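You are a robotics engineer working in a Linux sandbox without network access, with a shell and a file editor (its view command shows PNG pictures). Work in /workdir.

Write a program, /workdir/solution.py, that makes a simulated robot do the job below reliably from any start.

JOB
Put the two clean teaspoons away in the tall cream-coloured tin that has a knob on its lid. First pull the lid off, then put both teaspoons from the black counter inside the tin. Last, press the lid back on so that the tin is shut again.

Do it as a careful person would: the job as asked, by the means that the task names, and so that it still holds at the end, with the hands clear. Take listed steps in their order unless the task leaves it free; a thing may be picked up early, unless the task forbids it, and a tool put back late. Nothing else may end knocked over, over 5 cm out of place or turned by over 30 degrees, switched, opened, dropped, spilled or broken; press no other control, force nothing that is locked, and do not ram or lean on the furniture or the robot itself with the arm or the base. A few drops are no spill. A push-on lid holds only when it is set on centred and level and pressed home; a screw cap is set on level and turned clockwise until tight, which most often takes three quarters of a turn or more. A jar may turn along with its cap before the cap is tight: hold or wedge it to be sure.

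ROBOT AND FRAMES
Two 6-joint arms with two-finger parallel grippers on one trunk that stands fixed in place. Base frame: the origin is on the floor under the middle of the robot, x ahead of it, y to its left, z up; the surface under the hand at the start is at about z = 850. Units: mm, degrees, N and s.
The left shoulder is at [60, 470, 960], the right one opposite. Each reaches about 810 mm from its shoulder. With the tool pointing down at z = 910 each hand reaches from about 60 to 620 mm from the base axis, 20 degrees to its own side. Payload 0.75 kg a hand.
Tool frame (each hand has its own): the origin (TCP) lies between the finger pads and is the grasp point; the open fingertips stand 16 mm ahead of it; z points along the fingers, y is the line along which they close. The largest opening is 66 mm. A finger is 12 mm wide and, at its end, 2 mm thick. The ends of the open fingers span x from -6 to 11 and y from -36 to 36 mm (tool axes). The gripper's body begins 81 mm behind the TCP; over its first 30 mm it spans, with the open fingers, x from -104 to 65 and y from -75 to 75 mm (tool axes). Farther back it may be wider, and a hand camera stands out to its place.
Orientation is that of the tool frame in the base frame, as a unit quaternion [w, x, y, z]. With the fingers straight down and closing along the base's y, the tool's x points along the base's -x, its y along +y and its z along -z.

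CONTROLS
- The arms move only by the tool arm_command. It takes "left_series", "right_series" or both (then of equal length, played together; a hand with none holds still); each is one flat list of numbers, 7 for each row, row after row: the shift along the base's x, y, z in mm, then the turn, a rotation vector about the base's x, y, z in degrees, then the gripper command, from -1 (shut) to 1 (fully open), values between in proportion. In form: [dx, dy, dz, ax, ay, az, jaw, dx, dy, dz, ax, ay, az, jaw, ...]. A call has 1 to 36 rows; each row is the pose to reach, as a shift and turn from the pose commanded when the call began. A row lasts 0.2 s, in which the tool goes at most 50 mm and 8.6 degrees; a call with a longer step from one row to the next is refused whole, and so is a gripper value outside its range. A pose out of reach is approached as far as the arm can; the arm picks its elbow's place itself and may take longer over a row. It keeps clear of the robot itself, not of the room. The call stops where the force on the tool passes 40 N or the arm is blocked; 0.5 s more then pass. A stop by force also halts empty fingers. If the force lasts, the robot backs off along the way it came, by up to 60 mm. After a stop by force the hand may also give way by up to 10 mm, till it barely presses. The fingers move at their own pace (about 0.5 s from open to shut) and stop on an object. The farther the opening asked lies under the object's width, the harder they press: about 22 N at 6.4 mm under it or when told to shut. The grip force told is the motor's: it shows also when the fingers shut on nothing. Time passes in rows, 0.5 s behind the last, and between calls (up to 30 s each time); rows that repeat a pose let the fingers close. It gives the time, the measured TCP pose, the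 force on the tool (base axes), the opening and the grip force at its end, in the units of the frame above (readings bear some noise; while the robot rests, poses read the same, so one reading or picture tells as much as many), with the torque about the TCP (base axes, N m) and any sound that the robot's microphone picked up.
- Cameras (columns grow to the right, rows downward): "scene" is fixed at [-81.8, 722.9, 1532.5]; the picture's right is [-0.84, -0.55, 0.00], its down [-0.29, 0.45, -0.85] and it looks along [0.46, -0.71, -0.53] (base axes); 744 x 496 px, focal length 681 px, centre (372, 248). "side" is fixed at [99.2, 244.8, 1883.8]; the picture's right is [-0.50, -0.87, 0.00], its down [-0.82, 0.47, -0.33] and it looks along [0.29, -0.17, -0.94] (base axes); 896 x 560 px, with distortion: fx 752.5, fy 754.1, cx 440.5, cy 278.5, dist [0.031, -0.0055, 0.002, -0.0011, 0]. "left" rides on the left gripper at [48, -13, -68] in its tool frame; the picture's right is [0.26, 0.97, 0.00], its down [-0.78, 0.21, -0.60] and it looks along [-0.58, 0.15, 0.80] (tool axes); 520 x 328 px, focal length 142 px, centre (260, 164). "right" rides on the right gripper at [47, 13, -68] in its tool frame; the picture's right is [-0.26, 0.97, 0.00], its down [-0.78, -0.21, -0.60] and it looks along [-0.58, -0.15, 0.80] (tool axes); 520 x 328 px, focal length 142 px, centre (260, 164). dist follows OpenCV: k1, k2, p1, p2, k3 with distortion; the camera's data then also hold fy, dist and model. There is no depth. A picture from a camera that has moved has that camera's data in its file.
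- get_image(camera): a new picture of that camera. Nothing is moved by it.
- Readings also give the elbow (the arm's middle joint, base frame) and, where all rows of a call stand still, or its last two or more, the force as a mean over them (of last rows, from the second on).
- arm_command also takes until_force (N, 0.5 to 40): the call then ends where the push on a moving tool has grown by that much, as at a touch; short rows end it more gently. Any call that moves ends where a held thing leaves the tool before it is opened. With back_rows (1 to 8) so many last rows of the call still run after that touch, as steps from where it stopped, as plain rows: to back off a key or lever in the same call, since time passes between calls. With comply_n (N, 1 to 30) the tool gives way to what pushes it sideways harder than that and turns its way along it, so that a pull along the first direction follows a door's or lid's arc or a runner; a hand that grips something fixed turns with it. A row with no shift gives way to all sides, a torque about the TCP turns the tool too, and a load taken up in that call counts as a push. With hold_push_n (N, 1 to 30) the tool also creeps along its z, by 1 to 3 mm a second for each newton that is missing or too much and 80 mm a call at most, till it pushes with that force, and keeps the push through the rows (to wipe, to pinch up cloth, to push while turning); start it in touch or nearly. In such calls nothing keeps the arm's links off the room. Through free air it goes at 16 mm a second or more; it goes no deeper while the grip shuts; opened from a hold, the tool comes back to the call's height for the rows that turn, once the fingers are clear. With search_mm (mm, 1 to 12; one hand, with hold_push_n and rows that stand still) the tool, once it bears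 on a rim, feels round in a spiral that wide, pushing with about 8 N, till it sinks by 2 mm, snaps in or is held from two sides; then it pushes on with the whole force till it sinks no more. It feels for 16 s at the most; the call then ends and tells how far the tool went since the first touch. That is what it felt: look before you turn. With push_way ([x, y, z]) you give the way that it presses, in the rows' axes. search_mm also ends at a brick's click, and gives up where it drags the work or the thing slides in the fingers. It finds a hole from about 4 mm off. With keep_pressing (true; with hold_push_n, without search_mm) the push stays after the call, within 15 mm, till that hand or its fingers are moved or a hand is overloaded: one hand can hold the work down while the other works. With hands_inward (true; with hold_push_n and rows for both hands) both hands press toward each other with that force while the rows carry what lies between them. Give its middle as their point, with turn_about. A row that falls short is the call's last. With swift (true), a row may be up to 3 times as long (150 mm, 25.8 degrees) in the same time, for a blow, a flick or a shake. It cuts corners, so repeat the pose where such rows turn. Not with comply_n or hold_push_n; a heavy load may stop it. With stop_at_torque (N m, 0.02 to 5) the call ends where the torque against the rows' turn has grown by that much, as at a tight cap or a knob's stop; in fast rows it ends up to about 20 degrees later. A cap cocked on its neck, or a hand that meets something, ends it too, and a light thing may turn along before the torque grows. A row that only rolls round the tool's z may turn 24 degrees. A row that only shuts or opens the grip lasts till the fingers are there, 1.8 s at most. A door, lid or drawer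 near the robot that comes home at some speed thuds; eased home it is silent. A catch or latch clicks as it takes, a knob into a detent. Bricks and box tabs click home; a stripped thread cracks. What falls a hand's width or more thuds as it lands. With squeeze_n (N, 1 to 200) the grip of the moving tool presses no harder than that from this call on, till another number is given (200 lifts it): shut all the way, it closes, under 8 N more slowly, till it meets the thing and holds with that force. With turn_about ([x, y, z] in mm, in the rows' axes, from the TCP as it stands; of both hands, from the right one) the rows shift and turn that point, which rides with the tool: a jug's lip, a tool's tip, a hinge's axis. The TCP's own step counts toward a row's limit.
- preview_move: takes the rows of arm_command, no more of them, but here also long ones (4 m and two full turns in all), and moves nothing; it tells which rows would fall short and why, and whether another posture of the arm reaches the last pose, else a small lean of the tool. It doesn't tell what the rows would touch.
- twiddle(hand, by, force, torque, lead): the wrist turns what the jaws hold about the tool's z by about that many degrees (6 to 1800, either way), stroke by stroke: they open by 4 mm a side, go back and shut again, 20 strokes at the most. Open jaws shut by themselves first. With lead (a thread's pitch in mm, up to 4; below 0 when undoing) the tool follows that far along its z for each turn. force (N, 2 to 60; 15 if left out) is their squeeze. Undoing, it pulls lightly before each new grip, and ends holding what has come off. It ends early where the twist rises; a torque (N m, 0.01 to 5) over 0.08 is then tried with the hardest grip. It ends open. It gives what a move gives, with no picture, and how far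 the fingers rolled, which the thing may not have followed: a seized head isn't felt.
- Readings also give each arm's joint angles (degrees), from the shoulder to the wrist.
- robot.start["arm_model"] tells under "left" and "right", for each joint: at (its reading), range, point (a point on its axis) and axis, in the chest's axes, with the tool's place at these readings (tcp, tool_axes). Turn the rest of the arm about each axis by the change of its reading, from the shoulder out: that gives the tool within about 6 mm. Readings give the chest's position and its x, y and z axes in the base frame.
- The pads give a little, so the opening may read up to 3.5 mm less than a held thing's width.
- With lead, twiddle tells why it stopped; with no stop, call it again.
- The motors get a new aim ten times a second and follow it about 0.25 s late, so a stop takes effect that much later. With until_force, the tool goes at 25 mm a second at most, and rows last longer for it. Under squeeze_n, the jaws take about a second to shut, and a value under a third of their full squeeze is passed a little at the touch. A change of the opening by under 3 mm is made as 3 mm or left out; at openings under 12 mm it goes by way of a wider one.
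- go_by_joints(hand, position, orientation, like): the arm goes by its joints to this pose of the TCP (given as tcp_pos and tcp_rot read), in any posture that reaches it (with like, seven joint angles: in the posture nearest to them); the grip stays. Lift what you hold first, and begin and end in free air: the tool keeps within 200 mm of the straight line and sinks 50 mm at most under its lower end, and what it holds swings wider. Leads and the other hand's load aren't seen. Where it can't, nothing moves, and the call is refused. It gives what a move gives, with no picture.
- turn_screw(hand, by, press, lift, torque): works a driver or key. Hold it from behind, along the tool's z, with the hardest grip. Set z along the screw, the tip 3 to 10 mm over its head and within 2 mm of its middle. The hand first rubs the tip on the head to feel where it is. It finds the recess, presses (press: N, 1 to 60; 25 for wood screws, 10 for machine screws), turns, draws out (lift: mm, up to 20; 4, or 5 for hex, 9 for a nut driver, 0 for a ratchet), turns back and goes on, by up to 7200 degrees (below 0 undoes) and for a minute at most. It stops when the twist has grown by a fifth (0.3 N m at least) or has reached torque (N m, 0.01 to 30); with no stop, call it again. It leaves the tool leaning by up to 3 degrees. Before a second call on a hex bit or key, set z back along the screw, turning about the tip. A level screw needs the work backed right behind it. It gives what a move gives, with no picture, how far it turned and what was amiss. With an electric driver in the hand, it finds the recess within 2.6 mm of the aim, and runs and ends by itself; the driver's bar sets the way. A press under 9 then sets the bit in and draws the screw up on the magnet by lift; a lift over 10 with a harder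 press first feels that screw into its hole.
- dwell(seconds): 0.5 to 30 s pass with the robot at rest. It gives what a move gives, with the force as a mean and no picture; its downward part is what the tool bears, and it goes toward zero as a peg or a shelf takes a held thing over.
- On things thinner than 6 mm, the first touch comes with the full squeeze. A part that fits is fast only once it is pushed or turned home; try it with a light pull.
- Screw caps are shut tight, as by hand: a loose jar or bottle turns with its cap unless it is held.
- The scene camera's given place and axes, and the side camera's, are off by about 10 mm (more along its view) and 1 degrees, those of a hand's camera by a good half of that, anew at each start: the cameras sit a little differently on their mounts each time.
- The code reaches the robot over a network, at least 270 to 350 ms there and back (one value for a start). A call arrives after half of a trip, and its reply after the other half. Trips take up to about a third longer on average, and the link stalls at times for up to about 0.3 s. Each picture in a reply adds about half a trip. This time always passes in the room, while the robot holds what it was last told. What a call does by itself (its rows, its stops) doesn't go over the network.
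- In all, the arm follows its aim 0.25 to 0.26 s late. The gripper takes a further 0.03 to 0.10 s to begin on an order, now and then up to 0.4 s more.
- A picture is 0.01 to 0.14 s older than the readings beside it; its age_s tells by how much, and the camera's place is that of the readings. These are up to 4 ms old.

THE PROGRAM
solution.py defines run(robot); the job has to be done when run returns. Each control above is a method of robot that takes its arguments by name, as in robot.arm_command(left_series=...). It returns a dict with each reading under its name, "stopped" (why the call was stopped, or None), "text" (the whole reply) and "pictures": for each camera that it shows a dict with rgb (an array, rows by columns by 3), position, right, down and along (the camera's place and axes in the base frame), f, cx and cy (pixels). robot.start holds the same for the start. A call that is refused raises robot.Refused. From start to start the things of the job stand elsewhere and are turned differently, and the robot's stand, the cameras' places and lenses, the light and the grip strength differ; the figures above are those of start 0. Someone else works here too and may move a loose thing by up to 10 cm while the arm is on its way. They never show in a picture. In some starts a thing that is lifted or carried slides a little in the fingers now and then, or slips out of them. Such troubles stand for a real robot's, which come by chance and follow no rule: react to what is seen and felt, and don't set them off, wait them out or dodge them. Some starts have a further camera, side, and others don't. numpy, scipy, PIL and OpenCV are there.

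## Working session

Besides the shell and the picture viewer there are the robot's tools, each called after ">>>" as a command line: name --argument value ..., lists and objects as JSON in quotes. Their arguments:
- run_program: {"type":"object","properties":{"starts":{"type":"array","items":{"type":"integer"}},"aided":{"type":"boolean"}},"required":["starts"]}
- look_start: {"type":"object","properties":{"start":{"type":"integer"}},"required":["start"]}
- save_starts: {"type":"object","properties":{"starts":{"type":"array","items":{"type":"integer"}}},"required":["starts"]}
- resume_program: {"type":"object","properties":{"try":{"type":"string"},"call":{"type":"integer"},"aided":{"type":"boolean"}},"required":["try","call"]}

Start 0 reads:
t: 0.0
left_tcp_pos: [300.8, 470.2, 1171.3]
left_tcp_rot: [-0.004, 0.002, 1.0, 0.0]
left_wrist_force: [0.2, 0.2, 0.2]
left_moment: [-0.03, 0.02, -0.01]
left_grip_width: 65.9
left_grasp_force: 0.2
left_joint angles: [-0.1, -18.4, 0.0, 87.3, 0.0, 111.4, -0.3]
left_elbow: [22.1, 470.0, 1263.0]
right_tcp_pos: [259.9, -128.7, 1171.7]
right_tcp_rot: [-0.002, 0.0, 1.0, -0.004]
right_wrist_force: [0.1, -0.7, -0.6]
right_moment: [-0.02, 0.03, -0.01]
right_grip_width: 65.9
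right_grasp_force: 0.2
right_joint angles: [59.7, 13.7, 0.0, 49.7, 0.0, 117.1, 59.6]
right_elbow: [125.1, -359.2, 1237.0]
chest position: [0.1, -0.1, 960.0]
chest axes: [[1.0, -0.0002, 0.0], [0.0002, 1.0, 0.0], [0.0, 0.0, 1.0]]
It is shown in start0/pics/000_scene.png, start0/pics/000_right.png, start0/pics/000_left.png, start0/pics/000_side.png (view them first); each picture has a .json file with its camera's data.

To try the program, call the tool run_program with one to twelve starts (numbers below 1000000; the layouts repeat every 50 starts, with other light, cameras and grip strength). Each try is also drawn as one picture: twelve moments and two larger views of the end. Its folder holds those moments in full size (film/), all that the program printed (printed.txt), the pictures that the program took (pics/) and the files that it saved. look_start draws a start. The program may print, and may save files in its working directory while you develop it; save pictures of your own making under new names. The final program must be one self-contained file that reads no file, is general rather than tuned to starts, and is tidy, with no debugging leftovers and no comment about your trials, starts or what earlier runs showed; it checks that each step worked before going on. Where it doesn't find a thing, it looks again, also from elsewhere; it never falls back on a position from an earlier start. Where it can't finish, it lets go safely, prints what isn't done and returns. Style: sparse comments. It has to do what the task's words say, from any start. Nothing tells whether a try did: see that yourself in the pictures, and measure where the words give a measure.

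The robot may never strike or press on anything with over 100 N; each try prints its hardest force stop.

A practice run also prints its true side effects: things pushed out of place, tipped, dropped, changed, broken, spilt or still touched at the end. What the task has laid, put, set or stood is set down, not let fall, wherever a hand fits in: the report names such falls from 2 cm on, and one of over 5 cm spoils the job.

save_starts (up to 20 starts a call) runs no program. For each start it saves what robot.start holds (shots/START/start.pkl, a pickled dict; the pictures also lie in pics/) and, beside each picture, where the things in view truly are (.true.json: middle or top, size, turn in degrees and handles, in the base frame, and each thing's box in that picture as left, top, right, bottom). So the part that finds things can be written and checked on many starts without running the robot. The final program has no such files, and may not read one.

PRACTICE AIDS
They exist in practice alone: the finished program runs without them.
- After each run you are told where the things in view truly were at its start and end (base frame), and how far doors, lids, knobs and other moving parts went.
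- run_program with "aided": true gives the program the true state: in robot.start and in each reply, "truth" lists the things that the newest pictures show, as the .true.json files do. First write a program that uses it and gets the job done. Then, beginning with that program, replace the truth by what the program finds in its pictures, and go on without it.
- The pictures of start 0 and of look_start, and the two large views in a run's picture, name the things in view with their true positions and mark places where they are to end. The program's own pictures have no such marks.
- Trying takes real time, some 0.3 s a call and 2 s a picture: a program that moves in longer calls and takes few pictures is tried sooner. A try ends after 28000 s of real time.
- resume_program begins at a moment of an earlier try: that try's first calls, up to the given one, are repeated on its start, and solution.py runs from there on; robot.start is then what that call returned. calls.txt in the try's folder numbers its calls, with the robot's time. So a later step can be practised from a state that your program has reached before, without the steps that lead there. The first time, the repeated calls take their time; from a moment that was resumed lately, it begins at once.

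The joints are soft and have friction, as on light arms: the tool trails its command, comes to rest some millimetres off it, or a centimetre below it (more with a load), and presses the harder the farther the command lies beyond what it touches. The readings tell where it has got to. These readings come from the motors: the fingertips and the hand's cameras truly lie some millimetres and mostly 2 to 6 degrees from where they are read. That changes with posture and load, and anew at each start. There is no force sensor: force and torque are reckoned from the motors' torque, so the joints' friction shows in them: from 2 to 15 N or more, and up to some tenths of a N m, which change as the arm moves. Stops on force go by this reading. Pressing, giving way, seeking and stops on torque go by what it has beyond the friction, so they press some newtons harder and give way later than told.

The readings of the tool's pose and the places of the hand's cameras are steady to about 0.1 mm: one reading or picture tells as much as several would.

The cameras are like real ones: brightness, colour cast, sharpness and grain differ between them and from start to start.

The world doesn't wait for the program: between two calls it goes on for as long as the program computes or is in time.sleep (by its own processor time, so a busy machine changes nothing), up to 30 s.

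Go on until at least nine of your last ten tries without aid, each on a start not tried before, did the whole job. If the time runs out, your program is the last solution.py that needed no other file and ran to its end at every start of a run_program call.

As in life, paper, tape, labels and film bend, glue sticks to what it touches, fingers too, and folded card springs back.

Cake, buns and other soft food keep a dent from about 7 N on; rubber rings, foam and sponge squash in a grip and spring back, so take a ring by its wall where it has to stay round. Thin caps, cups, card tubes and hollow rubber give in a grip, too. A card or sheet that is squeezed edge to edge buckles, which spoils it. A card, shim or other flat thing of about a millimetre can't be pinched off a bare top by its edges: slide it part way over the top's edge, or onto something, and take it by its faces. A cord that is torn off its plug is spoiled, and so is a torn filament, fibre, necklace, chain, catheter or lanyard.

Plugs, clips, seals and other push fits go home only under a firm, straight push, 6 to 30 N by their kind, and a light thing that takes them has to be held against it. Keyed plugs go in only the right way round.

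```bash
cd /workdir; ls -laR . | head -60; nproc; python3 -V; python3 -c "import cv2, scipy, numpy; print(cv2.__version__, scipy.__version__, numpy.__version__)"; pip list 2>/dev/null
```

```text
.:
total 16
drwxr-xr-x  4 agent agent 4096 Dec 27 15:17 .
drwxr-xr-x 22 root  root  4096 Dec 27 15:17 ..
drwxr-xr-x  2 agent agent 4096 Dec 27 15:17 pics
drwxr-xr-x  3 agent agent 4096 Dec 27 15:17 start0

./pics:
total 8
drwxr-xr-x 2 agent agent 4096 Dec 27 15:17 .
drwxr-xr-x 4 agent agent 4096 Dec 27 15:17 ..

./start0:
total 12
drwxr-xr-x 3 agent agent 4096 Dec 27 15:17 .
drwxr-xr-x 4 agent agent 4096 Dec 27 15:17 ..
drwxr-xr-x 2 agent agent 4096 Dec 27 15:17 pics

./start0/pics:
total 1712
drwxr-xr-x 2 agent agent   4096 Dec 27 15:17 .
drwxr-xr-x 3 agent agent   4096 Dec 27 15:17 ..
-rw-r--r-- 1 agent agent    195 Jan  1  1970 000_left.json
-rw-r--r-- 1 agent agent 249078 Jan  1  1970 000_left.png
-rw-r--r-- 1 agent agent    199 Jan  1  1970 000_right.json
-rw-r--r-- 1 agent agent 249843 Jan  1  1970 000_right.png
-rw-r--r-- 1 agent agent    196 Jan  1  1970 000_scene.json
-rw-r--r-- 1 agent agent 500633 Jan  1  1970 000_scene.png
-rw-r--r-- 1 agent agent    272 Jan  1  1970 000_side.json
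-rw-r--r-- 1 agent agent 723078 Jan  1  1970 000_side.png
2
Python 3.13.15
4.12.0 1.16.1 2.3.5
```

View /workdir/start0/pics/000_scene.png

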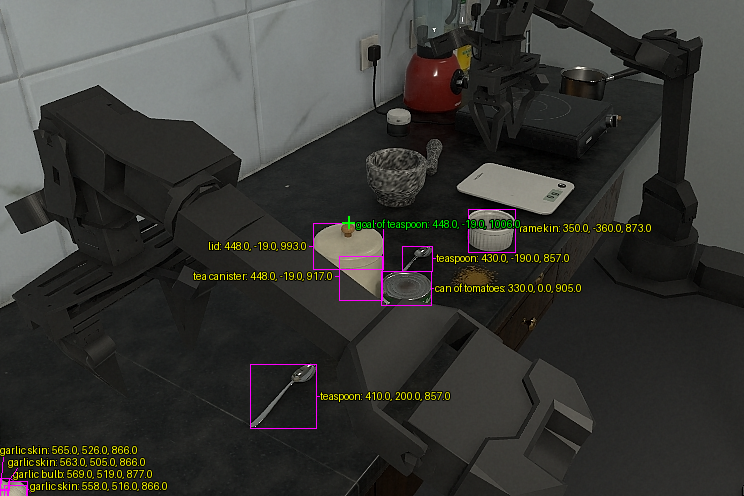

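View /workdir/start0/pics/000_side.png

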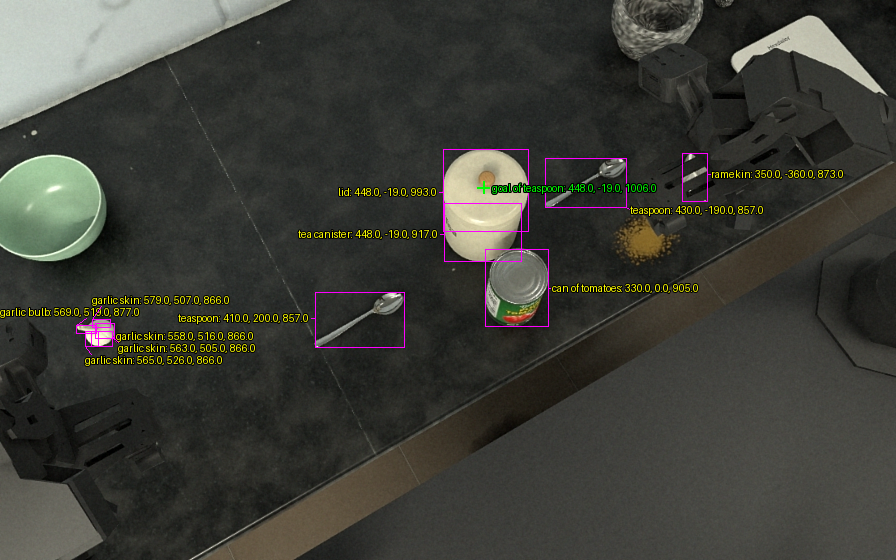

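View /workdir/start0/pics/000_left.png

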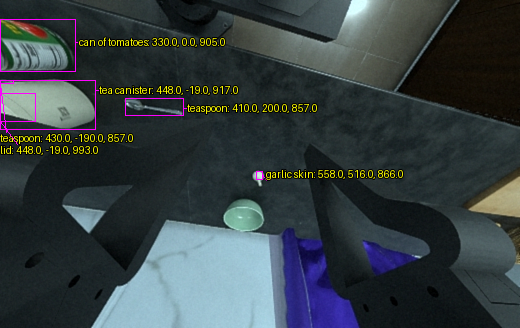

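View /workdir/start0/pics/000_right.png

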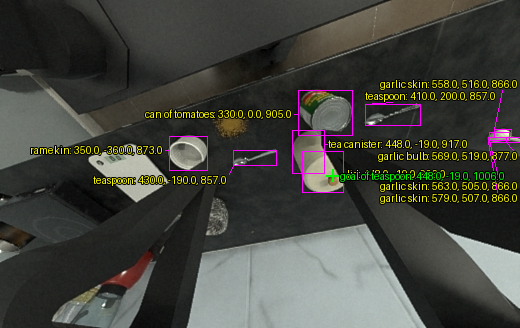

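>>> save_starts --starts '[0,1,2,3,4,5,6,7,8,9,10,11,12,13,14,15,16,17,18,19]'

```text
shots/0: start.pkl, pics/000_scene.true.json, pics/000_right.true.json, pics/000_left.true.json, pics/000_side.true.json
shots/1: start.pkl, pics/000_scene.true.json, pics/000_right.true.json, pics/000_left.true.json, pics/000_side.true.json
shots/2: start.pkl, pics/000_scene.true.json, pics/000_right.true.json, pics/000_left.true.json, pics/000_side.true.json
shots/3: start.pkl, pics/000_scene.true.json, pics/000_right.true.json, pics/000_left.true.json, pics/000_side.true.json
shots/4: start.pkl, pics/000_scene.true.json, pics/000_right.true.json, pics/000_left.true.json, pics/000_side.true.json
shots/5: start.pkl, pics/000_scene.true.json, pics/000_right.true.json, pics/000_left.true.json, pics/000_side.true.json
shots/6: start.pkl, pics/000_scene.true.json, pics/000_right.true.json, pics/000_left.true.json, pics/000_side.true.json
shots/7: start.pkl, pics/000_scene.true.json, pics/000_right.true.json, pics/000_left.true.json, pics/000_side.true.json
shots/8: start.pkl, pics/000_scene.true.json, pics/000_right.true.json, pics/000_left.true.json, pics/000_side.true.json
shots/9: start.pkl, pics/000_scene.true.json, pics/000_right.true.json, pics/000_left.true.json, pics/000_side.true.json
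shots/10: start.pkl, pics/000_scene.true.json, pics/000_right.true.json, pics/000_left.true.json, pics/000_side.true.json
shots/11: start.pkl, pics/000_scene.true.json, pics/000_right.true.json, pics/000_left.true.json, pics/000_side.true.json
shots/12: start.pkl, pics/000_scene.true.json, pics/000_right.true.json, pics/000_left.true.json, pics/000_side.true.json
shots/13: start.pkl, pics/000_scene.true.json, pics/000_right.true.json, pics/000_left.true.json, pics/000_side.true.json
shots/14: start.pkl, pics/000_scene.true.json, pics/000_right.true.json, pics/000_left.true.json, pics/000_side.true.json
shots/15: start.pkl, pics/000_scene.true.json, pics/000_right.true.json, pics/000_left.true.json, pics/000_side.true.json
shots/16: start.pkl, pics/000_scene.true.json, pics/000_right.true.json, pics/000_left.true.json, pics/000_side.true.json
shots/17: start.pkl, pics/000_scene.true.json, pics/000_right.true.json, pics/000_left.true.json, pics/000_side.true.json
shots/18: start.pkl, pics/000_scene.true.json, pics/000_right.true.json, pics/000_left.true.json, pics/000_side.true.json
shots/19: start.pkl, pics/000_scene.true.json, pics/000_right.true.json, pics/000_left.true.json, pics/000_side.true.json
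```

```bash
cd /workdir; cat start0/pics/*.json; echo; ls -R shots | head -40; cat shots/0/pics/*scene.true.json
```

```text
{"position": [253.1, 457.7, 1240.2], "right": [-0.2537, 0.9673, 0.0013], "down": [0.7798, 0.2037, 0.592], "along": [0.5724, 0.1512, -0.8059], "f": 142.1, "cx": 260.0, "cy": 164.0, "age_s": 0.023}{"position": [213.8, -115.3, 1239.9], "right": [0.2556, 0.9668, -0.0094], "down": [0.7776, -0.1999, 0.5961], "along": [0.5744, -0.1596, -0.8028], "f": 142.1, "cx": 260.0, "cy": 164.0, "age_s": 0.029}{"position": [-81.8, 722.9, 1532.5], "right": [-0.8373, -0.5468, 0.0], "down": [-0.2907, 0.4451, -0.847], "along": [0.4631, -0.7091, -0.5317], "f": 681.4, "cx": 372.0, "cy": 248.0, "age_s": 0.043}{"position": [99.2, 244.8, 1883.8], "right": [-0.4979, -0.8672, 0.0], "down": [-0.818, 0.4696, -0.3322], "along": [0.2881, -0.1654, -0.9432], "f": 752.5, "cx": 440.5, "cy": 278.5, "fy": 754.1, "dist": [0.031, -0.0055, 0.002, -0.0011, 0], "model": "radial", "age_s": 0.038}
shots:
0
1
10
11
12
13
14
15
16
17
18
19
2
3
4
5
6
7
8
9

shots/0:
pics
start.pkl

shots/0/pics:
000_left.json
000_left.png
000_left.true.json
000_right.json
000_right.png
000_right.true.json
000_scene.json
000_scene.png
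000_scene.true.json
000_side.json
000_side.png
000_side.true.json

{"time_s": 0.0, "things": [{"name": "tea canister", "centre": [448.0, -19.0, 917.0], "size": [106.0, 106.0, 135.0], "yaw": -178.0, "tilt": 0, "foot_top_z": [850.0, 985.0], "box": [339, 256, 382, 300]}, {"name": "teaspoon", "centre": [410.0, 200.0, 857.0], "size": [140.0, 29.0, 14.0], "yaw": -90.0, "tilt": 0, "foot_top_z": [850.0, 864.0], "handles": [[410.0, 219.0, 857.0]], "box": [250, 364, 316, 428]}, {"name": "teaspoon", "centre": [430.0, -190.0, 857.0], "size": [140.0, 29.0, 14.0], "yaw": -90.0, "tilt": 0, "foot_top_z": [850.0, 864.0], "handles": [[430.0, -171.0, 857.0]], "box": [402, 246, 432, 271]}, {"name": "lid", "centre": [448.0, -19.0, 993.0], "size": [112.0, 112.0, 44.0], "yaw": -178.0, "tilt": 0, "foot_top_z": [971.0, 1015.0], "handles": [[448.0, -19.0, 1010.0]], "box": [313, 223, 383, 269]}, {"name": "can of tomatoes", "centre": [330.0, 0.0, 905.0], "size": [75.0, 75.0, 110.0], "yaw": -90.0, "tilt": 0, "foot_top_z": [850.0, 960.0], "box": [381, 271, 431, 305]}, {"name": "garlic bulb", "centre": [569.0, 519.0, 877.0], "size": [18.0, 13.0, 54.0], "yaw": -90.0, "tilt": 0, "foot_top_z": [850.0, 904.0], "box": [0, 478, 9, 490]}, {"name": "ramekin", "centre": [350.0, -360.0, 873.0], "size": [90.0, 88.0, 46.0], "yaw": -90.0, "tilt": 0, "foot_top_z": [850.0, 896.0], "box": [468, 209, 515, 252]}, {"name": "garlic skin", "centre": [558.0, 516.0, 866.0], "size": [21.0, 15.0, 27.0], "yaw": -90.0, "tilt": 0, "foot_top_z": [852.0, 879.0], "box": [4, 485, 26, 496]}, {"name": "garlic skin", "centre": [563.0, 505.0, 866.0], "size": [16.0, 20.0, 27.0], "yaw": -90.0, "tilt": 0, "foot_top_z": [852.0, 879.0], "box": [8, 481, 27, 496]}, {"name": "garlic skin", "centre": [565.0, 526.0, 866.0], "size": [16.0, 22.0, 27.0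], "yaw": -90.0, "tilt": 0, "foot_top_z": [852.0, 879.0], "box": [0, 489, 7, 496]}, {"name": "garlic skin", "centre": [579.0, 507.0, 866.0], "size": [17.0, 17.0, 27.0], "yaw": -90.0, "tilt": 0, "foot_top_z": [852.0, 879.0]}]}
```

>>> save_starts --starts '[20,21,22,23,24,25,26,27,28,29,30,31,32,33,34,35,36,37,38,39]'

```text
shots/20: start.pkl, pics/000_scene.true.json, pics/000_right.true.json, pics/000_left.true.json, pics/000_side.true.json
shots/21: start.pkl, pics/000_scene.true.json, pics/000_right.true.json, pics/000_left.true.json, pics/000_side.true.json
shots/22: start.pkl, pics/000_scene.true.json, pics/000_right.true.json, pics/000_left.true.json, pics/000_side.true.json
shots/23: start.pkl, pics/000_scene.true.json, pics/000_right.true.json, pics/000_left.true.json, pics/000_side.true.json
shots/24: start.pkl, pics/000_scene.true.json, pics/000_right.true.json, pics/000_left.true.json, pics/000_side.true.json
shots/25: start.pkl, pics/000_scene.true.json, pics/000_right.true.json, pics/000_left.true.json, pics/000_side.true.json
shots/26: start.pkl, pics/000_scene.true.json, pics/000_right.true.json, pics/000_left.true.json, pics/000_side.true.json
shots/27: start.pkl, pics/000_scene.true.json, pics/000_right.true.json, pics/000_left.true.json, pics/000_side.true.json
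shots/28: start.pkl, pics/000_scene.true.json, pics/000_right.true.json, pics/000_left.true.json, pics/000_side.true.json
shots/29: start.pkl, pics/000_scene.true.json, pics/000_right.true.json, pics/000_left.true.json, pics/000_side.true.json
shots/30: start.pkl, pics/000_scene.true.json, pics/000_right.true.json, pics/000_left.true.json, pics/000_side.true.json
shots/31: start.pkl, pics/000_scene.true.json, pics/000_right.true.json, pics/000_left.true.json, pics/000_side.true.json
shots/32: start.pkl, pics/000_scene.true.json, pics/000_right.true.json, pics/000_left.true.json, pics/000_side.true.json
shots/33: start.pkl, pics/000_scene.true.json, pics/000_right.true.json, pics/000_left.true.json, pics/000_side.true.json
shots/34: start.pkl, pics/000_scene.true.json, pics/000_right.true.json, pics/000_left.true.json, pics/000_side.true.json
shots/35: start.pkl, pics/000_scene.true.json, pics/000_right.true.json, pics/000_left.true.json, pics/000_side.true.json
shots/36: start.pkl, pics/000_scene.true.json, pics/000_right.true.json, pics/000_left.true.json, pics/000_side.true.json
shots/37: start.pkl, pics/000_scene.true.json, pics/000_right.true.json, pics/000_left.true.json, pics/000_side.true.json
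shots/38: start.pkl, pics/000_scene.true.json, pics/000_right.true.json, pics/000_left.true.json, pics/000_side.true.json
shots/39: start.pkl, pics/000_scene.true.json, pics/000_right.true.json, pics/000_left.true.json, pics/000_side.true.json
```

```bash
cd /workdir; cat > tools_summ.py <<'E'
import pickle, json, glob, sys, numpy as np
for s in range(0,50):
    try: d=pickle.load(open(f'shots/{s}/start.pkl','rb'))
    except: continue
    th={}
    for f in glob.glob(f'shots/{s}/pics/*.true.json'):
        for t in json.load(open(f))['things']:
            th[(t['name'],tuple(t['centre']))]=t
    print('==',s,list(d['pictures']), 'L',d['left_tcp_pos'],'R',d['right_tcp_pos'],'chest',d['chest position'], 'scene',np.round(d['pictures']['scene']['position']), d['pictures']['scene']['f'])
    for k,t in sorted(th.items()):
        if 'garlic skin' in k[0]: continue
        print('   ',t['name'],t['centre'],t['size'],t['yaw'],t['foot_top_z'],t.get('handles',''))
E
python3 tools_summ.py | head -170; python3 -c "
import pickle
d=pickle.load(open('shots/0/start.pkl','rb'))
for k,v in d.items():
    if k!='pictures': print(k,':',v)
print({k:{a:(b if a!='rgb' else b.shape) for a,b in v.items()} for k,v in d['pictures'].items()})
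"
```

```text
== 0 ['scene', 'right', 'left', 'side'] L [300.8, 470.2, 1171.3] R [259.9, -128.7, 1171.7] chest [0.1, -0.1, 960.0] scene [ -82.  723. 1532.] 681.4
    can of tomatoes [330.0, 0.0, 905.0] [75.0, 75.0, 110.0] -90.0 [850.0, 960.0] 
    garlic bulb [569.0, 519.0, 877.0] [18.0, 13.0, 54.0] -90.0 [850.0, 904.0] 
    lid [448.0, -19.0, 993.0] [112.0, 112.0, 44.0] -178.0 [971.0, 1015.0] [[448.0, -19.0, 1010.0]]
    ramekin [350.0, -360.0, 873.0] [90.0, 88.0, 46.0] -90.0 [850.0, 896.0] 
    tea canister [448.0, -19.0, 917.0] [106.0, 106.0, 135.0] -178.0 [850.0, 985.0] 
    teaspoon [410.0, 200.0, 857.0] [140.0, 29.0, 14.0] -90.0 [850.0, 864.0] [[410.0, 219.0, 857.0]]
    teaspoon [430.0, -190.0, 857.0] [140.0, 29.0, 14.0] -90.0 [850.0, 864.0] [[430.0, -171.0, 857.0]]
== 1 ['scene', 'right', 'left', 'side'] L [272.9, 99.2, 1171.5] R [308.5, -175.2, 1172.1] chest [0.0, -0.1, 960.0] scene [ 467.  425. 1644.] 572.9
    can of tomatoes [330.0, -50.0, 905.0] [75.0, 75.0, 110.0] -90.0 [850.0, 960.0] 
    lid [569.0, -12.0, 993.0] [112.0, 112.0, 44.0] 75.0 [971.0, 1015.0] [[569.0, -12.0, 1010.0]]
    ramekin [350.0, -410.0, 873.0] [90.0, 88.0, 46.0] -90.0 [850.0, 896.0] 
    tea canister [569.0, -12.0, 917.0] [106.0, 106.0, 135.0] 75.0 [850.0, 985.0] 
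    teaspoon [410.0, 150.0, 857.0] [140.0, 29.0, 14.0] -90.0 [850.0, 864.0] [[410.0, 169.0, 857.0]]
    teaspoon [430.0, -240.0, 857.0] [140.0, 29.0, 14.0] -90.0 [850.0, 864.0] [[430.0, -221.0, 857.0]]
== 2 ['scene', 'right', 'left', 'side'] L [286.5, 208.5, 1172.5] R [301.0, -470.2, 1158.7] chest [-0.0, -0.1, 960.0] scene [ 277. -612. 1729.] 681.4
    can of tomatoes [330.0, 150.0, 905.0] [75.0, 75.0, 110.0] -90.0 [850.0, 960.0] 
    kitchen scale [390.0, -430.0, 859.0] [170.0, 220.0, 18.0] -90.0 [850.0, 868.0] 
stopped : None
text : t: 0.0
left_tcp_pos: [300.8, 470.2, 1171.3]
left_tcp_rot: [-0.004, 0.002, 1.0, 0.0]
left_wrist_force: [0.2, 0.2, 0.2]
left_moment: [-0.03, 0.02, -0.01]
left_grip_width: 65.9
left_grasp_force: 0.2
left_joint angles: [-0.1, -18.4, 0.0, 87.3, 0.0, 111.4, -0.3]
left_elbow: [22.1, 470.0, 1263.0]
right_tcp_pos: [259.9, -128.7, 1171.7]
right_tcp_rot: [-0.002, 0.0, 1.0, -0.004]
right_wrist_force: [0.1, -0.7, -0.6]
right_moment: [-0.02, 0.03, -0.01]
right_grip_width: 65.9
right_grasp_force: 0.2
right_joint angles: [59.7, 13.7, 0.0, 49.7, 0.0, 117.1, 59.6]
right_elbow: [125.1, -359.2, 1237.0]
chest position: [0.1, -0.1, 960.0]
chest axes: [[1.0, -0.0002, 0.0], [0.0002, 1.0, 0.0], [0.0, 0.0, 1.0]]
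t : 0.0
left_tcp_pos : [300.8, 470.2, 1171.3]
left_tcp_rot : [-0.004, 0.002, 1.0, 0.0]
left_wrist_force : [0.2, 0.2, 0.2]
left_moment : [-0.03, 0.02, -0.01]
left_grip_width : 65.9
left_grasp_force : 0.2
left_joint angles : [-0.1, -18.4, 0.0, 87.3, 0.0, 111.4, -0.3]
left_elbow : [22.1, 470.0, 1263.0]
right_tcp_pos : [259.9, -128.7, 1171.7]
right_tcp_rot : [-0.002, 0.0, 1.0, -0.004]
right_wrist_force : [0.1, -0.7, -0.6]
right_moment : [-0.02, 0.03, -0.01]
right_grip_width : 65.9
right_grasp_force : 0.2
right_joint angles : [59.7, 13.7, 0.0, 49.7, 0.0, 117.1, 59.6]
right_elbow : [125.1, -359.2, 1237.0]
chest position : [0.1, -0.1, 960.0]
chest axes : [[1.0, -0.0002, 0.0], [0.0002, 1.0, 0.0], [0.0, 0.0, 1.0]]
arm_model : {'left': {'at': [-0.07, -18.35, 0.0, 87.32, 0.01, 111.44, -0.26], 'range': [[-175.0, 175.0], [-104.0, 70.0], [0.0, 0.0], [2.0, 178.0], [-175.0, 175.0], [-105.0, 126.0], [-175.0, 175.0]], 'point': [[60.0, 470.0, -48.0], [60.0, 470.0, 0.0], [60.0, 470.0, 0.0], [22.1, 470.0, 303.5], [208.8, 470.2, 375.3], [302.1, 470.3, 411.1], [301.3, 470.3, 306.4]], 'axis': [[0.0, 0.0, -1.0], [-0.0013, 1.0, 0.0], [0.0, 0.0, 0.0], [-0.0013, 1.0, 0.0], [-0.9334, -0.0012, -0.3588], [-0.0013, 1.0, -0.0001], [0.0072, 0.0001, 1.0]], 'slides': [False, False, False, False, False, False, False], 'tcp': [300.7, 470.3, 211.4], 'tool_axes': [[-1.0, 0.0025, 0.0064], [0.0025, 1.0, -0.0001], [-0.0064, -0.0001, -1.0]]}, 'right': {'at': [59.66, 13.75, 0.0, 49.69, -0.05, 117.13, 59.57], 'range': [[-175.0, 175.0], [-104.0, 70.0], [0.0, 0.0], [2.0, 178.0], [-175.0, 175.0], [-105.0, 126.0], [-175.0, 175.0]], 'point': [[60.0, -470.0, -48.1], [60.0, -470.0, 0.0], [60.0, -470.0, 0.0], [125.2, -358.6, 277.3], [215.6, -204.2, 366.7], [260.8, -127.0, 411.4], [260.3, -127.9, 306.7]], 'axis': [[0.0, 0.0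, 1.0], [-0.863, 0.5051, 0.0], [0.0, 0.0, 0.0], [-0.863, 0.5051, 0.0], [0.4518, 0.7719, 0.4472], [-0.8629, 0.5055, -0.0008], [-0.0044, -0.009, -1.0]], 'slides': [False, False, False, False, False, False, False], 'tcp': [260.0, -128.8, 211.7], 'tool_axes': [[-1.0, -0.0004, 0.0036], [-0.0004, 1.0, -0.009], [-0.0036, -0.009, -1.0]]}}
{'scene': {'position': array([ -81.8,  722.9, 1532.5]), 'right': array([-0.8373, -0.5468,  0.    ]), 'down': array([-0.2907,  0.4451, -0.847 ]), 'along': array([ 0.4631, -0.7091, -0.5317]), 'f': 681.4, 'cx': 372.0, 'cy': 248.0, 'age_s': 0.043, 'rgb': (496, 744, 3)}, 'right': {'position': array([ 213.8, -115.3, 1239.9]), 'right': array([ 0.2556,  0.9668, -0.0094]), 'down': array([ 0.7776, -0.1999,  0.5961]), 'along': array([ 0.5744, -0.1596, -0.8028]), 'f': 142.1, 'cx': 260.0, 'cy': 164.0, 'age_s': 0.029, 'rgb': (328, 520, 3)}, 'left': {'position': array([ 253.1,  457.7, 1240.2]), 'right': array([-0.2537,  0.9673,  0.0013]), 'down': array([0.7798, 0.2037, 0.592 ]), 'along': array([ 0.5724,  0.1512, -0.8059]), 'f': 142.1, 'cx': 260.0, 'cy': 164.0, 'age_s': 0.023, 'rgb': (328, 520, 3)}, 'side': {'position': array([  99.2,  244.8, 1883.8]), 'right': array([-0.4979, -0.8672,  0.    ]), 'down': array([-0.818 ,  0.4696, -0.3322]), 'along': array([ 0.2881, -0.1654, -0.9432]), 'f': 752.5, 'cx': 440.5, 'cy': 278.5, 'fy': 754.1, 'dist': array([ 0.031 , -0.0055,  0.002 , -0.0011,  0.    ]), 'model': 'radial', 'age_s': 0.038, 'rgb': (560, 896, 3)}}Traceback (most recent call last):
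  File "/workdir/tools_summ.py", line 12, in <module>
    print('   ',t['name'],t['centre'],t['size'],t['yaw'],t['foot_top_z'],t.get('handles',''))
                                      ~^^^^^^^^
KeyError: 'size'
```

>>> save_starts --starts '[40,41,42,43,44,45,46,47,48,49]'

```text
shots/40: start.pkl, pics/000_scene.true.json, pics/000_right.true.json, pics/000_left.true.json, pics/000_side.true.json
shots/41: start.pkl, pics/000_scene.true.json, pics/000_right.true.json, pics/000_left.true.json, pics/000_side.true.json
shots/42: start.pkl, pics/000_scene.true.json, pics/000_right.true.json, pics/000_left.true.json, pics/000_side.true.json
shots/43: start.pkl, pics/000_scene.true.json, pics/000_right.true.json, pics/000_left.true.json, pics/000_side.true.json
shots/44: start.pkl, pics/000_scene.true.json, pics/000_right.true.json, pics/000_left.true.json, pics/000_side.true.json
shots/45: start.pkl, pics/000_scene.true.json, pics/000_right.true.json, pics/000_left.true.json, pics/000_side.true.json
shots/46: start.pkl, pics/000_scene.true.json, pics/000_right.true.json, pics/000_left.true.json, pics/000_side.true.json
shots/47: start.pkl, pics/000_scene.true.json, pics/000_right.true.json, pics/000_left.true.json, pics/000_side.true.json
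shots/48: start.pkl, pics/000_scene.true.json, pics/000_right.true.json, pics/000_left.true.json, pics/000_side.true.json
shots/49: start.pkl, pics/000_scene.true.json, pics/000_right.true.json, pics/000_left.true.json, pics/000_side.true.json
```

```bash
cd /workdir; cat > tools_summ.py <<'E'
import pickle, json, glob, sys, numpy as np
for s in range(0,50):
    try: d=pickle.load(open(f'shots/{s}/start.pkl','rb'))
    except: continue
    th={}
    for f in glob.glob(f'shots/{s}/pics/*.true.json'):
        for t in json.load(open(f))['things']:
            th[(t['name'],tuple(t.get('centre',t.get('top',[0]))))]=t
    print('==',s,''.join(k[:2] for k in d['pictures']), 'L',np.round(d['left_tcp_pos']),'R',np.round(d['right_tcp_pos']),'ch',np.round(d['chest position']), 'sc',np.round(d['pictures']['scene']['position']))
    o=[]
    for k,t in sorted(th.items()):
        if 'garlic skin' in k[0]: continue
        if k[0] in('teaspoon','tea canister'):
            o.append(f"{t['name']} {[int(v) for v in k[1]]} {[int(v) for v in t.get('size',[])]} {t.get('yaw')}")
        else: o.append(f"{t['name']} {[int(v) for v in k[1][:2]]}")
    print('    ','; '.join(o))
E
python3 tools_summ.py
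```

```text
== 0 scrilesi L [ 301.  470. 1171.] R [ 260. -129. 1172.] ch [  0.  -0. 960.] sc [ -82.  723. 1532.]
     can of tomatoes [330, 0]; garlic bulb [569, 519]; lid [448, -19]; ramekin [350, -360]; tea canister [448, -19, 917] [106, 106, 135] -178.0; teaspoon [410, 200, 857] [140, 29, 14] -90.0; teaspoon [430, -190, 857] [140, 29, 14] -90.0
== 1 scrilesi L [ 273.   99. 1172.] R [ 308. -175. 1172.] ch [  0.  -0. 960.] sc [ 467.  425. 1644.]
     can of tomatoes [330, -50]; lid [569, -12]; ramekin [350, -410]; tea canister [569, -12, 917] [106, 106, 135] 75.0; teaspoon [410, 150, 857] [140, 29, 14] -90.0; teaspoon [430, -240, 857] [140, 29, 14] -90.0
== 2 scrilesi L [ 286.  208. 1172.] R [ 301. -470. 1159.] ch [ -0.  -0. 960.] sc [ 277. -612. 1729.]
     can of tomatoes [330, 150]; kitchen scale [390, -430]; kitchen scale tare button [304, -485]; lid [550, 32]; mortar [598, -262]; pestle [620, -470]; ramekin [350, -210]; tea canister [550, 32, 917] [106, 106, 135] 115.0; teaspoon [410, 350, 857] [140, 29, 14] -90.0; teaspoon [430, -40, 857] [140, 29, 14] -90.0
== 3 scrilesi L [ 309.  175. 1171.] R [ 262. -125. 1172.] ch [ -0.  -0. 960.] sc [ 575.  625. 1474.]
     can of tomatoes [380, 0]; lid [527, 36]; ramekin [400, -360]; tea canister [527, 36, 917] [106, 106, 135] -129.0; teaspoon [460, 200, 857] [140, 29, 14] -90.0; teaspoon [480, -190, 857] [140, 29, 14] -90.0
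== 4 scrilesi L [ 294.  197. 1173.] R [ 301. -470. 1158.] ch [ -0.  -0. 960.] sc [ 890.  278. 1664.]
     can of tomatoes [430, 0]; kitchen scale [490, -580]; kitchen scale tare button [404, -635]; lid [637, 126]; ramekin [450, -360]; tea canister [637, 126, 917] [106, 106, 135] 70.0; teaspoon [510, 200, 857] [140, 29, 14] -90.0; teaspoon [530, -190, 857] [140, 29, 14] -90.0
== 5 scrilesi L [ 308.  176. 1172.] R [ 276.  -91. 1172.] ch [ -0.   0. 960.] sc [ 306. -463. 1602.]
     can of tomatoes [330, 50]; lid [616, 98]; ramekin [350, -310]; tea canister [616, 98, 917] [106, 106, 135] -171.0; teaspoon [410, 250, 857] [140, 29, 14] -90.0; teaspoon [430, -140, 857] [140, 29, 14] -90.0
== 6 scrilesi L [ 275.   94. 1171.] R [ 257. -135. 1172.] ch [  0.   0. 960.] sc [ 657.  500. 1495.]
     can of tomatoes [330, -50]; lid [556, -28]; ramekin [350, -410]; tea canister [556, -28, 917] [106, 106, 135] -7.0; teaspoon [410, 150, 857] [140, 29, 14] -90.0; teaspoon [430, -240, 857] [140, 29, 14] -90.0
== 7 scrilesi L [ 253.  142. 1172.] R [ 300. -470. 1158.] ch [ -0.   0. 960.] sc [ 714.  556. 1523.]
     can of tomatoes [330, 50]; kitchen scale [390, -530]; kitchen scale tare button [304, -585]; lid [552, 19]; mortar [598, -362]; pestle [620, -570]; ramekin [350, -310]; tea canister [552, 19, 917] [106, 106, 135] -84.0; teaspoon [410, 250, 857] [140, 29, 14] -90.0; teaspoon [430, -140, 857] [140, 29, 14] -90.0
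== 8 scrilesi L [ 263.  123. 1172.] R [ 271. -106. 1172.] ch [  0.  -0. 960.] sc [ 727. -304. 1669.]
     can of tomatoes [330, -50]; lid [571, 22]; ramekin [350, -410]; tea canister [571, 22, 917] [106, 106, 135] 158.0; teaspoon [410, 150, 857] [140, 29, 14] -90.0; teaspoon [430, -240, 857] [140, 29, 14] -90.0
== 9 scrilesi L [ 240.  672. 1168.] R [ 268. -112. 1171.] ch [  0.   0. 960.] sc [ 824.  722. 1715.]
     can of tomatoes [380, 0]; lid [594, 109]; ramekin [400, -360]; tea canister [594, 109, 917] [106, 106, 135] 13.0; teaspoon [460, 200, 857] [140, 29, 14] -90.0; teaspoon [480, -190, 857] [140, 29, 14] -90.0
== 10 scrilesi L [ 300.  470. 1167.] R [ 236. -675. 1162.] ch [  0.  -0. 960.] sc [ 862.  460. 1814.]
     garlic bulb [619, 519]; kitchen scale [440, -580]; kitchen scale tare button [354, -635]; tea canister [639, -112, 917] [106, 106, 135] 55.0; teaspoon [460, 200, 857] [140, 29, 14] -90.0; teaspoon [480, -190, 857] [140, 29, 14] -90.0
== 11 scrilesi L [ 275.   92. 1171.] R [ 258. -132. 1172.] ch [  0.  -0. 960.] sc [ 716.  407. 1556.]
     can of tomatoes [330, -50]; lid [585, -50]; ramekin [350, -410]; tea canister [585, -50, 917] [106, 106, 135] -168.0; teaspoon [410, 150, 857] [140, 29, 14] -90.0; teaspoon [430, -240, 857] [140, 29, 14] -90.0
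== 12 scrilesi L [ 300.  470. 1169.] R [ 255. -140. 1172.] ch [  0.  -0. 960.] sc [ 644. -518. 1577.]
     can of tomatoes [380, 0]; garlic bulb [619, 519]; lid [606, -121]; ramekin [400, -360]; tea canister [606, -121, 917] [106, 106, 135] 161.0; teaspoon [460, 200, 857] [140, 29, 14] -90.0; teaspoon [480, -190, 857] [140, 29, 14] -90.0
== 13 scrilesi L [ 238.  672. 1163.] R [ 276.  -92. 1171.] ch [ -0.  -0. 960.] sc [ 405. -413. 1760.]
     can of tomatoes [380, 0]; ramekin [400, -360]; tea canister [629, 118, 917] [106, 106, 135] -82.0; teaspoon [460, 200, 857] [140, 29, 14] -90.0; teaspoon [480, -190, 857] [140, 29, 14] -90.0
== 14 scrilesi L [ 301.  470. 1168.] R [ 308. -176. 1171.] ch [  0.   0. 960.] sc [ 751. -483. 1572.]
     can of tomatoes [330, -50]; garlic bulb [569, 469]; lid [495, -83]; ramekin [350, -410]; tea canister [495, -83, 917] [106, 106, 135] -89.0; teaspoon [410, 150, 857] [140, 29, 14] -90.0; teaspoon [430, -240, 857] [140, 29, 14] -90.0
== 15 scrilesi L [ 308.  176. 1172.] R [ 269. -109. 1171.] ch [ -0.  -0. 960.] sc [ 678. -411. 1564.]
     can of tomatoes [330, 50]; lid [564, 19]; ramekin [350, -310]; tea canister [564, 19, 917] [106, 106, 135] 85.0; teaspoon [410, 250, 857] [140, 29, 14] -90.0; teaspoon [430, -140, 857] [140, 29, 14] -90.0
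== 16 scrilesi L [ 261.  127. 1171.] R [ 271. -105. 1171.] ch [ -0.   0. 960.] sc [ 612. -509. 1579.]
     can of tomatoes [380, 0]; lid [584, 79]; ramekin [400, -360]; tea canister [584, 79, 917] [106, 106, 135] 95.0; teaspoon [460, 200, 857] [140, 29, 14] -90.0; teaspoon [480, -190, 857] [140, 29, 14] -90.0
== 17 scrilesi L [ 223.  685. 1164.] R [ 301. -470. 1158.] ch [  0.  -0. 960.] sc [ 535. 1003. 1607.]
     kitchen scale [440, -530]; kitchen scale tare button [354, -585]; mortar [648, -362]; ramekin [400, -310]; tea canister [645, 152, 917] [106, 106, 135] -150.0; teaspoon [460, 250, 857] [140, 29, 14] -90.0; teaspoon [480, -140, 857] [140, 29, 14] -90.0
== 18 scrilesi L [ 299.  191. 1172.] R [ 274.  -97. 1171.] ch [  0.  -0. 960.] sc [ 664. -328. 1659.]
     can of tomatoes [380, 50]; lid [502, 58]; ramekin [400, -310]; tea canister [502, 58, 917] [106, 106, 135] -158.0; teaspoon [460, 250, 857] [140, 29, 14] -90.0; teaspoon [480, -140, 857] [140, 29, 14] -90.0
== 19 scrilesi L [ 289.  205. 1172.] R [ 300. -470. 1158.] ch [ -0.   0. 960.] sc [ 794.  201. 1730.]
     can of tomatoes [330, 50]; kitchen scale [390, -530]; kitchen scale tare button [304, -585]; lid [481, 72]; mortar [598, -362]; pestle [620, -570]; ramekin [350, -310]; tea canister [481, 72, 917] [106, 106, 135] 146.0; teaspoon [410, 250, 857] [140, 29, 14] -90.0; teaspoon [430, -140, 857] [140, 29, 14] -90.0
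== 20 scrilesi L [ 264.  121. 1172.] R [ 270. -105. 1171.] ch [  0.   0. 960.] sc [ 809.  100. 1667.]
     can of tomatoes [330, 50]; lid [574, 12]; ramekin [350, -310]; tea canister [574, 12, 917] [106, 106, 135] 167.0; teaspoon [410, 250, 857] [140, 29, 14] -90.0; teaspoon [430, -140, 857] [140, 29, 14] -90.0
== 21 scrilesi L [ 308.  176. 1172.] R [ 300. -470. 1158.] ch [ -0.   0. 960.] sc [  87. -508. 1752.]
     can of tomatoes [330, 50]; kitchen scale [390, -530]; kitchen scale tare button [304, -585]; lid [571, -12]; mortar [598, -362]; pestle [620, -570]; ramekin [350, -310]; tea canister [571, -12, 917] [106, 106, 135] 112.0; teaspoon [410, 250, 857] [140, 29, 14] -90.0; teaspoon [430, -140, 857] [140, 29, 14] -90.0
== 22 scrilesi L [ 260.  128. 1171.] R [ 272. -102. 1172.] ch [  0.  -0. 960.] sc [ 753.  466. 1545.]
     can of tomatoes [380, 0]; lid [552, 24]; ramekin [400, -360]; tea canister [552, 24, 917] [106, 106, 135] -13.0; teaspoon [460, 200, 857] [140, 29, 14] -90.0; teaspoon [480, -190, 857] [140, 29, 14] -90.0
== 23 scrilesi L [ 261.  127. 1172.] R [ 275.  -91. 1171.] ch [ -0.   0. 960.] sc [ 583. -339. 1667.]
     can of tomatoes [330, 50]; lid [600, 23]; ramekin [350, -310]; tea canister [600, 23, 917] [106, 106, 135] 41.0; teaspoon [410, 250, 857] [140, 29, 14] -90.0; teaspoon [430, -140, 857] [140, 29, 14] -90.0
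== 24 scrilesi L [ 301.  470. 1171.] R [ 293. -200. 1172.] ch [  0.  -0. 960.] sc [ 838.  393. 1740.]
     can of tomatoes [380, -50]; garlic bulb [619, 469]; lid [625, -69]; ramekin [400, -410]; tea canister [625, -69, 917] [106, 106, 135] -17.0; teaspoon [460, 150, 857] [140, 29, 14] -90.0; teaspoon [480, -240, 857] [140, 29, 14] -90.0
== 25 scrilesi L [ 300.  470. 1168.] R [ 302. -185. 1172.] ch [ -0.  -0. 960.] sc [ 734. -303. 1714.]
     can of tomatoes [380, 0]; garlic bulb [619, 519]; lid [570, -145]; ramekin [400, -360]; tea canister [570, -145, 917] [106, 106, 135] 10.0; teaspoon [460, 200, 857] [140, 29, 14] -90.0; teaspoon [480, -190, 857] [140, 29, 14] -90.0
== 26 scrilesi L [ 301.  470. 1169.] R [ 257. -136. 1172.] ch [  0.  -0. 960.] sc [ 577.  660. 1650.]
     can of tomatoes [330, 0]; garlic bulb [569, 519]; lid [521, -50]; ramekin [350, -360]; tea canister [521, -50, 917] [106, 106, 135] -177.0; teaspoon [410, 200, 857] [140, 29, 14] -90.0; teaspoon [430, -190, 857] [140, 29, 14] -90.0
== 27 scrilesi L [ 275.   93. 1171.] R [ 255. -137. 1172.] ch [ -0.  -0. 960.] sc [ 757. -745. 1822.]
     can of tomatoes [330, -50]; lid [566, -4]; ramekin [350, -410]; tea canister [566, -4, 917] [106, 106, 135] -127.0; teaspoon [410, 150, 857] [140, 29, 14] -90.0; teaspoon [430, -240, 857] [140, 29, 14] -90.0
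== 28 scrilesi L [ 276.   93. 1170.] R [ 282. -215. 1172.] ch [  0.  -0. 960.] sc [ 779.  -41. 1674.]
     can of tomatoes [330, -50]; lid [459, -70]; ramekin [350, -410]; tea canister [459, -70, 917] [106, 106, 135] 42.0; teaspoon [410, 150, 857] [140, 29, 14] -90.0; teaspoon [430, -240, 857] [140, 29, 14] -90.0
== 29 scrilesi L [ 301.  470. 1170.] R [ 304. -182. 1172.] ch [  0.  -0. 960.] sc [ 819.  693. 1480.]
     can of tomatoes [330, -50]; garlic bulb [569, 469]; lid [620, -77]; ramekin [350, -410]; tea canister [620, -77, 917] [106, 106, 135] 80.0; teaspoon [410, 150, 857] [140, 29, 14] -90.0; teaspoon [430, -240, 857] [140, 29, 14] -90.0
== 30 scrilesi L [ 300.  470. 1169.] R [ 302. -186. 1172.] ch [  0.  -0. 960.] sc [ 682. -406. 1696.]
     can of tomatoes [330, -50]; garlic bulb [569, 469]; lid [554, -59]; ramekin [350, -410]; tea canister [554, -59, 917] [106, 106, 135] 97.0; teaspoon [410, 150, 857] [140, 29, 14] -90.0; teaspoon [430, -240, 857] [140, 29, 14] -90.0
== 31 scrilesi L [ 306.  179. 1172.] R [ 268. -113. 1171.] ch [  0.   0. 960.] sc [ 700. -472. 1570.]
     can of tomatoes [380, 0]; lid [588, 57]; ramekin [400, -360]; tea canister [588, 57, 917] [106, 106, 135] 110.0; teaspoon [460, 200, 857] [140, 29, 14] -90.0; teaspoon [480, -190, 857] [140, 29, 14] -90.0
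== 32 scrilesi L [ 273.   99. 1170.] R [ 304. -181. 1172.] ch [ -0.  -0. 960.] sc [ 557.  570. 1461.]
     can of tomatoes [330, -50]; lid [578, -51]; ramekin [350, -410]; tea canister [578, -51, 917] [106, 106, 135] 5.0; teaspoon [410, 150, 857] [140, 29, 14] -90.0; teaspoon [430, -240, 857] [140, 29, 14] -90.0
== 33 scrilesi L [ 300.  470. 1167.] R [ 297. -193. 1172.] ch [  0.   0. 960.] sc [ 509.  845. 1465.]
     can of tomatoes [430, -50]; lid [657, -155]; ramekin [450, -410]; tea canister [657, -155, 917] [106, 106, 135] 98.0; teaspoon [510, 150, 857] [140, 29, 14] -90.0; teaspoon [530, -240, 857] [140, 29, 14] -90.0
== 34 scrilesi L [ 264.  121. 1172.] R [ 303. -183. 1172.] ch [  0.  -0. 960.] sc [ 624.  546. 1456.]
     can of tomatoes [330, -50]; lid [548, 0]; ramekin [350, -410]; tea canister [548, 0, 917] [106, 106, 135] -76.0; teaspoon [410, 150, 857] [140, 29, 14] -90.0; teaspoon [430, -240, 857] [140, 29, 14] -90.0
== 35 scrilesi L [ 275.   92. 1171.] R [ 257. -134. 1172.] ch [  0.   0. 960.] sc [ 722. -479. 1568.]
     can of tomatoes [330, -50]; lid [583, 43]; ramekin [350, -410]; tea canister [583, 43, 917] [106, 106, 135] -125.0; teaspoon [410, 150, 857] [140, 29, 14] -90.0; teaspoon [430, -240, 857] [140, 29, 14] -90.0
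== 36 scrilesi L [ 300.  470. 1170.] R [ 262. -125. 1172.] ch [ -0.  -0. 960.] sc [ 813.  574. 1610.]
     can of tomatoes [330, -50]; garlic bulb [569, 469]; lid [574, -26]; ramekin [350, -410]; tea canister [574, -26, 917] [106, 106, 135] -165.0; teaspoon [410, 150, 857] [140, 29, 14] -90.0; teaspoon [430, -240, 857] [140, 29, 14] -90.0
== 37 scrilesi L [ 253.  141. 1172.] R [ 268. -112. 1172.] ch [  0.  -0. 960.] sc [ 577. -407. 1620.]
     can of tomatoes [330, 50]; lid [579, 7]; ramekin [350, -310]; tea canister [579, 7, 917] [106, 106, 135] 55.0; teaspoon [410, 250, 857] [140, 29, 14] -90.0; teaspoon [430, -140, 857] [140, 29, 14] -90.0
== 38 scrilesi L [ 296.  195. 1172.] R [ 300. -470. 1159.] ch [  0.  -0. 960.] sc [ 669. -756. 1506.]
     can of tomatoes [330, 50]; kitchen scale [390, -530]; kitchen scale tare button [304, -585]; lid [603, 49]; mortar [598, -362]; pestle [620, -570]; ramekin [350, -310]; tea canister [603, 49, 917] [106, 106, 135] -150.0; teaspoon [410, 250, 857] [140, 29, 14] -90.0; teaspoon [430, -140, 857] [140, 29, 14] -90.0
== 39 scrilesi L [ 252.  144. 1172.] R [ 273.  -97. 1172.] ch [  0.   0. 960.] sc [ 675. -496. 1474.]
     can of tomatoes [330, 50]; lid [541, 86]; ramekin [350, -310]; tea canister [541, 86, 917] [106, 106, 135] -162.0; teaspoon [410, 250, 857] [140, 29, 14] -90.0; teaspoon [430, -140, 857] [140, 29, 14] -90.0
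== 40 scrilesi L [ 305.  181. 1172.] R [ 300. -470. 1158.] ch [  0.   0. 960.] sc [ 547. -758. 1558.]
     can of tomatoes [330, 50]; kitchen scale [390, -530]; kitchen scale tare button [304, -585]; lid [622, 68]; mortar [598, -362]; pestle [620, -570]; ramekin [350, -310]; tea canister [622, 68, 917] [106, 106, 135] 159.0; teaspoon [410, 250, 857] [140, 29, 14] -90.0; teaspoon [430, -140, 857] [140, 29, 14] -90.0
== 41 scrilesi L [ 271.  106. 1172.] R [ 259. -131. 1172.] ch [  0.  -0. 960.] sc [ 607.  366. 1644.]
     can of tomatoes [330, -50]; lid [531, 83]; ramekin [350, -410]; tea canister [531, 83, 917] [106, 106, 135] -147.0; teaspoon [410, 150, 857] [140, 29, 14] -90.0; teaspoon [430, -240, 857] [140, 29, 14] -90.0
== 42 scrilesi L [ 265.  120. 1172.] R [ 258. -132. 1172.] ch [  0.  -0. 960.] sc [ 415.  604. 1538.]
     can of tomatoes [380, 0]; lid [562, -16]; ramekin [400, -360]; tea canister [562, -16, 917] [106, 106, 135] -146.0; teaspoon [460, 200, 857] [140, 29, 14] -90.0; teaspoon [480, -190, 857] [140, 29, 14] -90.0
== 43 scrilesi L [ 300.  470. 1168.] R [ 309. -175. 1172.] ch [ -0.  -0. 960.] sc [ 728.  532. 1705.]
     can of tomatoes [380, 0]; lid [574, -95]; ramekin [400, -360]; tea canister [574, -95, 917] [106, 106, 135] -8.0; teaspoon [460, 200, 857] [140, 29, 14] -90.0; teaspoon [480, -190, 857] [140, 29, 14] -90.0
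== 44 scrilesi L [ 300.  470. 1170.] R [ 301. -188. 1172.] ch [ -0.   0. 960.] sc [ 646. -404. 1735.]
     can of tomatoes [380, -50]; garlic bulb [619, 469]; lid [627, -76]; ramekin [400, -410]; tea canister [627, -76, 917] [106, 106, 135] 63.0; teaspoon [460, 150, 857] [140, 29, 14] -90.0; teaspoon [480, -240, 857] [140, 29, 14] -90.0
== 45 scrilesi L [ 300.  471. 1170.] R [ 272. -102. 1172.] ch [  0.  -0. 960.] sc [ 747.  717. 1500.]
     can of tomatoes [330, -50]; garlic bulb [569, 469]; lid [563, 28]; ramekin [350, -410]; tea canister [563, 28, 917] [106, 106, 135] 102.0; teaspoon [410, 150, 857] [140, 29, 14] -90.0; teaspoon [430, -240, 857] [140, 29, 14] -90.0
== 46 scrilesi L [ 272.  103. 1171.] R [ 263. -123. 1172.] ch [  0.  -0. 960.] sc [ 629.  408. 1605.]
     can of tomatoes [330, -50]; lid [594, -68]; ramekin [350, -410]; tea canister [594, -68, 917] [106, 106, 135] 175.0; teaspoon [410, 150, 857] [140, 29, 14] -90.0; teaspoon [430, -240, 857] [140, 29, 14] -90.0
== 47 scrilesi L [ 292.  202. 1173.] R [ 301. -470. 1158.] ch [  0.   0. 960.] sc [ 491. -929. 1913.]
     can of tomatoes [330, 50]; kitchen scale [390, -530]; kitchen scale tare button [304, -585]; lid [569, 126]; mortar [598, -362]; pestle [620, -570]; ramekin [350, -310]; tea canister [569, 126, 917] [106, 106, 135] 3.0; teaspoon [410, 250, 857] [140, 29, 14] -90.0; teaspoon [430, -140, 857] [140, 29, 14] -90.0
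== 48 scrilesi L [ 273.  100. 1172.] R [ 259. -131. 1172.] ch [  0.   0. 960.] sc [ 765. -421. 1485.]
     can of tomatoes [330, 50]; lid [546, -35]; ramekin [350, -310]; tea canister [546, -35, 917] [106, 106, 135] 101.0; teaspoon [410, 250, 857] [140, 29, 14] -90.0; teaspoon [430, -140, 857] [140, 29, 14] -90.0
== 49 scrilesi L [ 263.  122. 1172.] R [ 259. -131. 1172.] ch [  0.   0. 960.] sc [ 747.  499. 1466.]
     can of tomatoes [380, -50]; lid [607, 68]; ramekin [400, -410]; tea canister [607, 68, 917] [106, 106, 135] 86.0; teaspoon [460, 150, 857] [140, 29, 14] -90.0; teaspoon [480, -240, 857] [140, 29, 14] -90.0
```

```bash
cd /workdir; mkdir -p tmp; cat > mont.py <<'E'
import pickle, sys, numpy as np, cv2
def mont(ims, cols, path):
    h=max(i.shape[0] for i in ims); w=max(i.shape[1] for i in ims)
    rows=(len(ims)+cols-1)//cols
    M=np.zeros((rows*h,cols*w,3),np.uint8)
    for k,i in enumerate(ims):
        if i.ndim==2: i=np.dstack([i]*3)
        M[k//cols*h:k//cols*h+i.shape[0],k%cols*w:k%cols*w+i.shape[1]]=i
    cv2.imwrite(path,M[:,:,::-1])
if __name__=='__main__':
    cam=sys.argv[1]; ss=[int(a) for a in sys.argv[3:]]; sc=float(sys.argv[2])
    ims=[]
    for s in ss:
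        d=pickle.load(open(f'shots/{s}/start.pkl','rb'))
        i=cv2.resize(d['pictures'][cam]['rgb'],None,fx=sc,fy=sc,interpolation=cv2.INTER_AREA)
        cv2.putText(i,str(s),(5,20),0,0.7,(255,255,0),2); ims.append(i)
    mont(ims,3,f'tmp/m_{cam}.png')
E
python3 mont.py scene 0.75 1 2 3 4 5 9 10 13 17; python3 mont.py side 0.65 1 2 3 4 5 9 10 13 17;  python3 mont.py right 1 1 2 3 4 5 9 10 13 17
```

```text
(no output)
```

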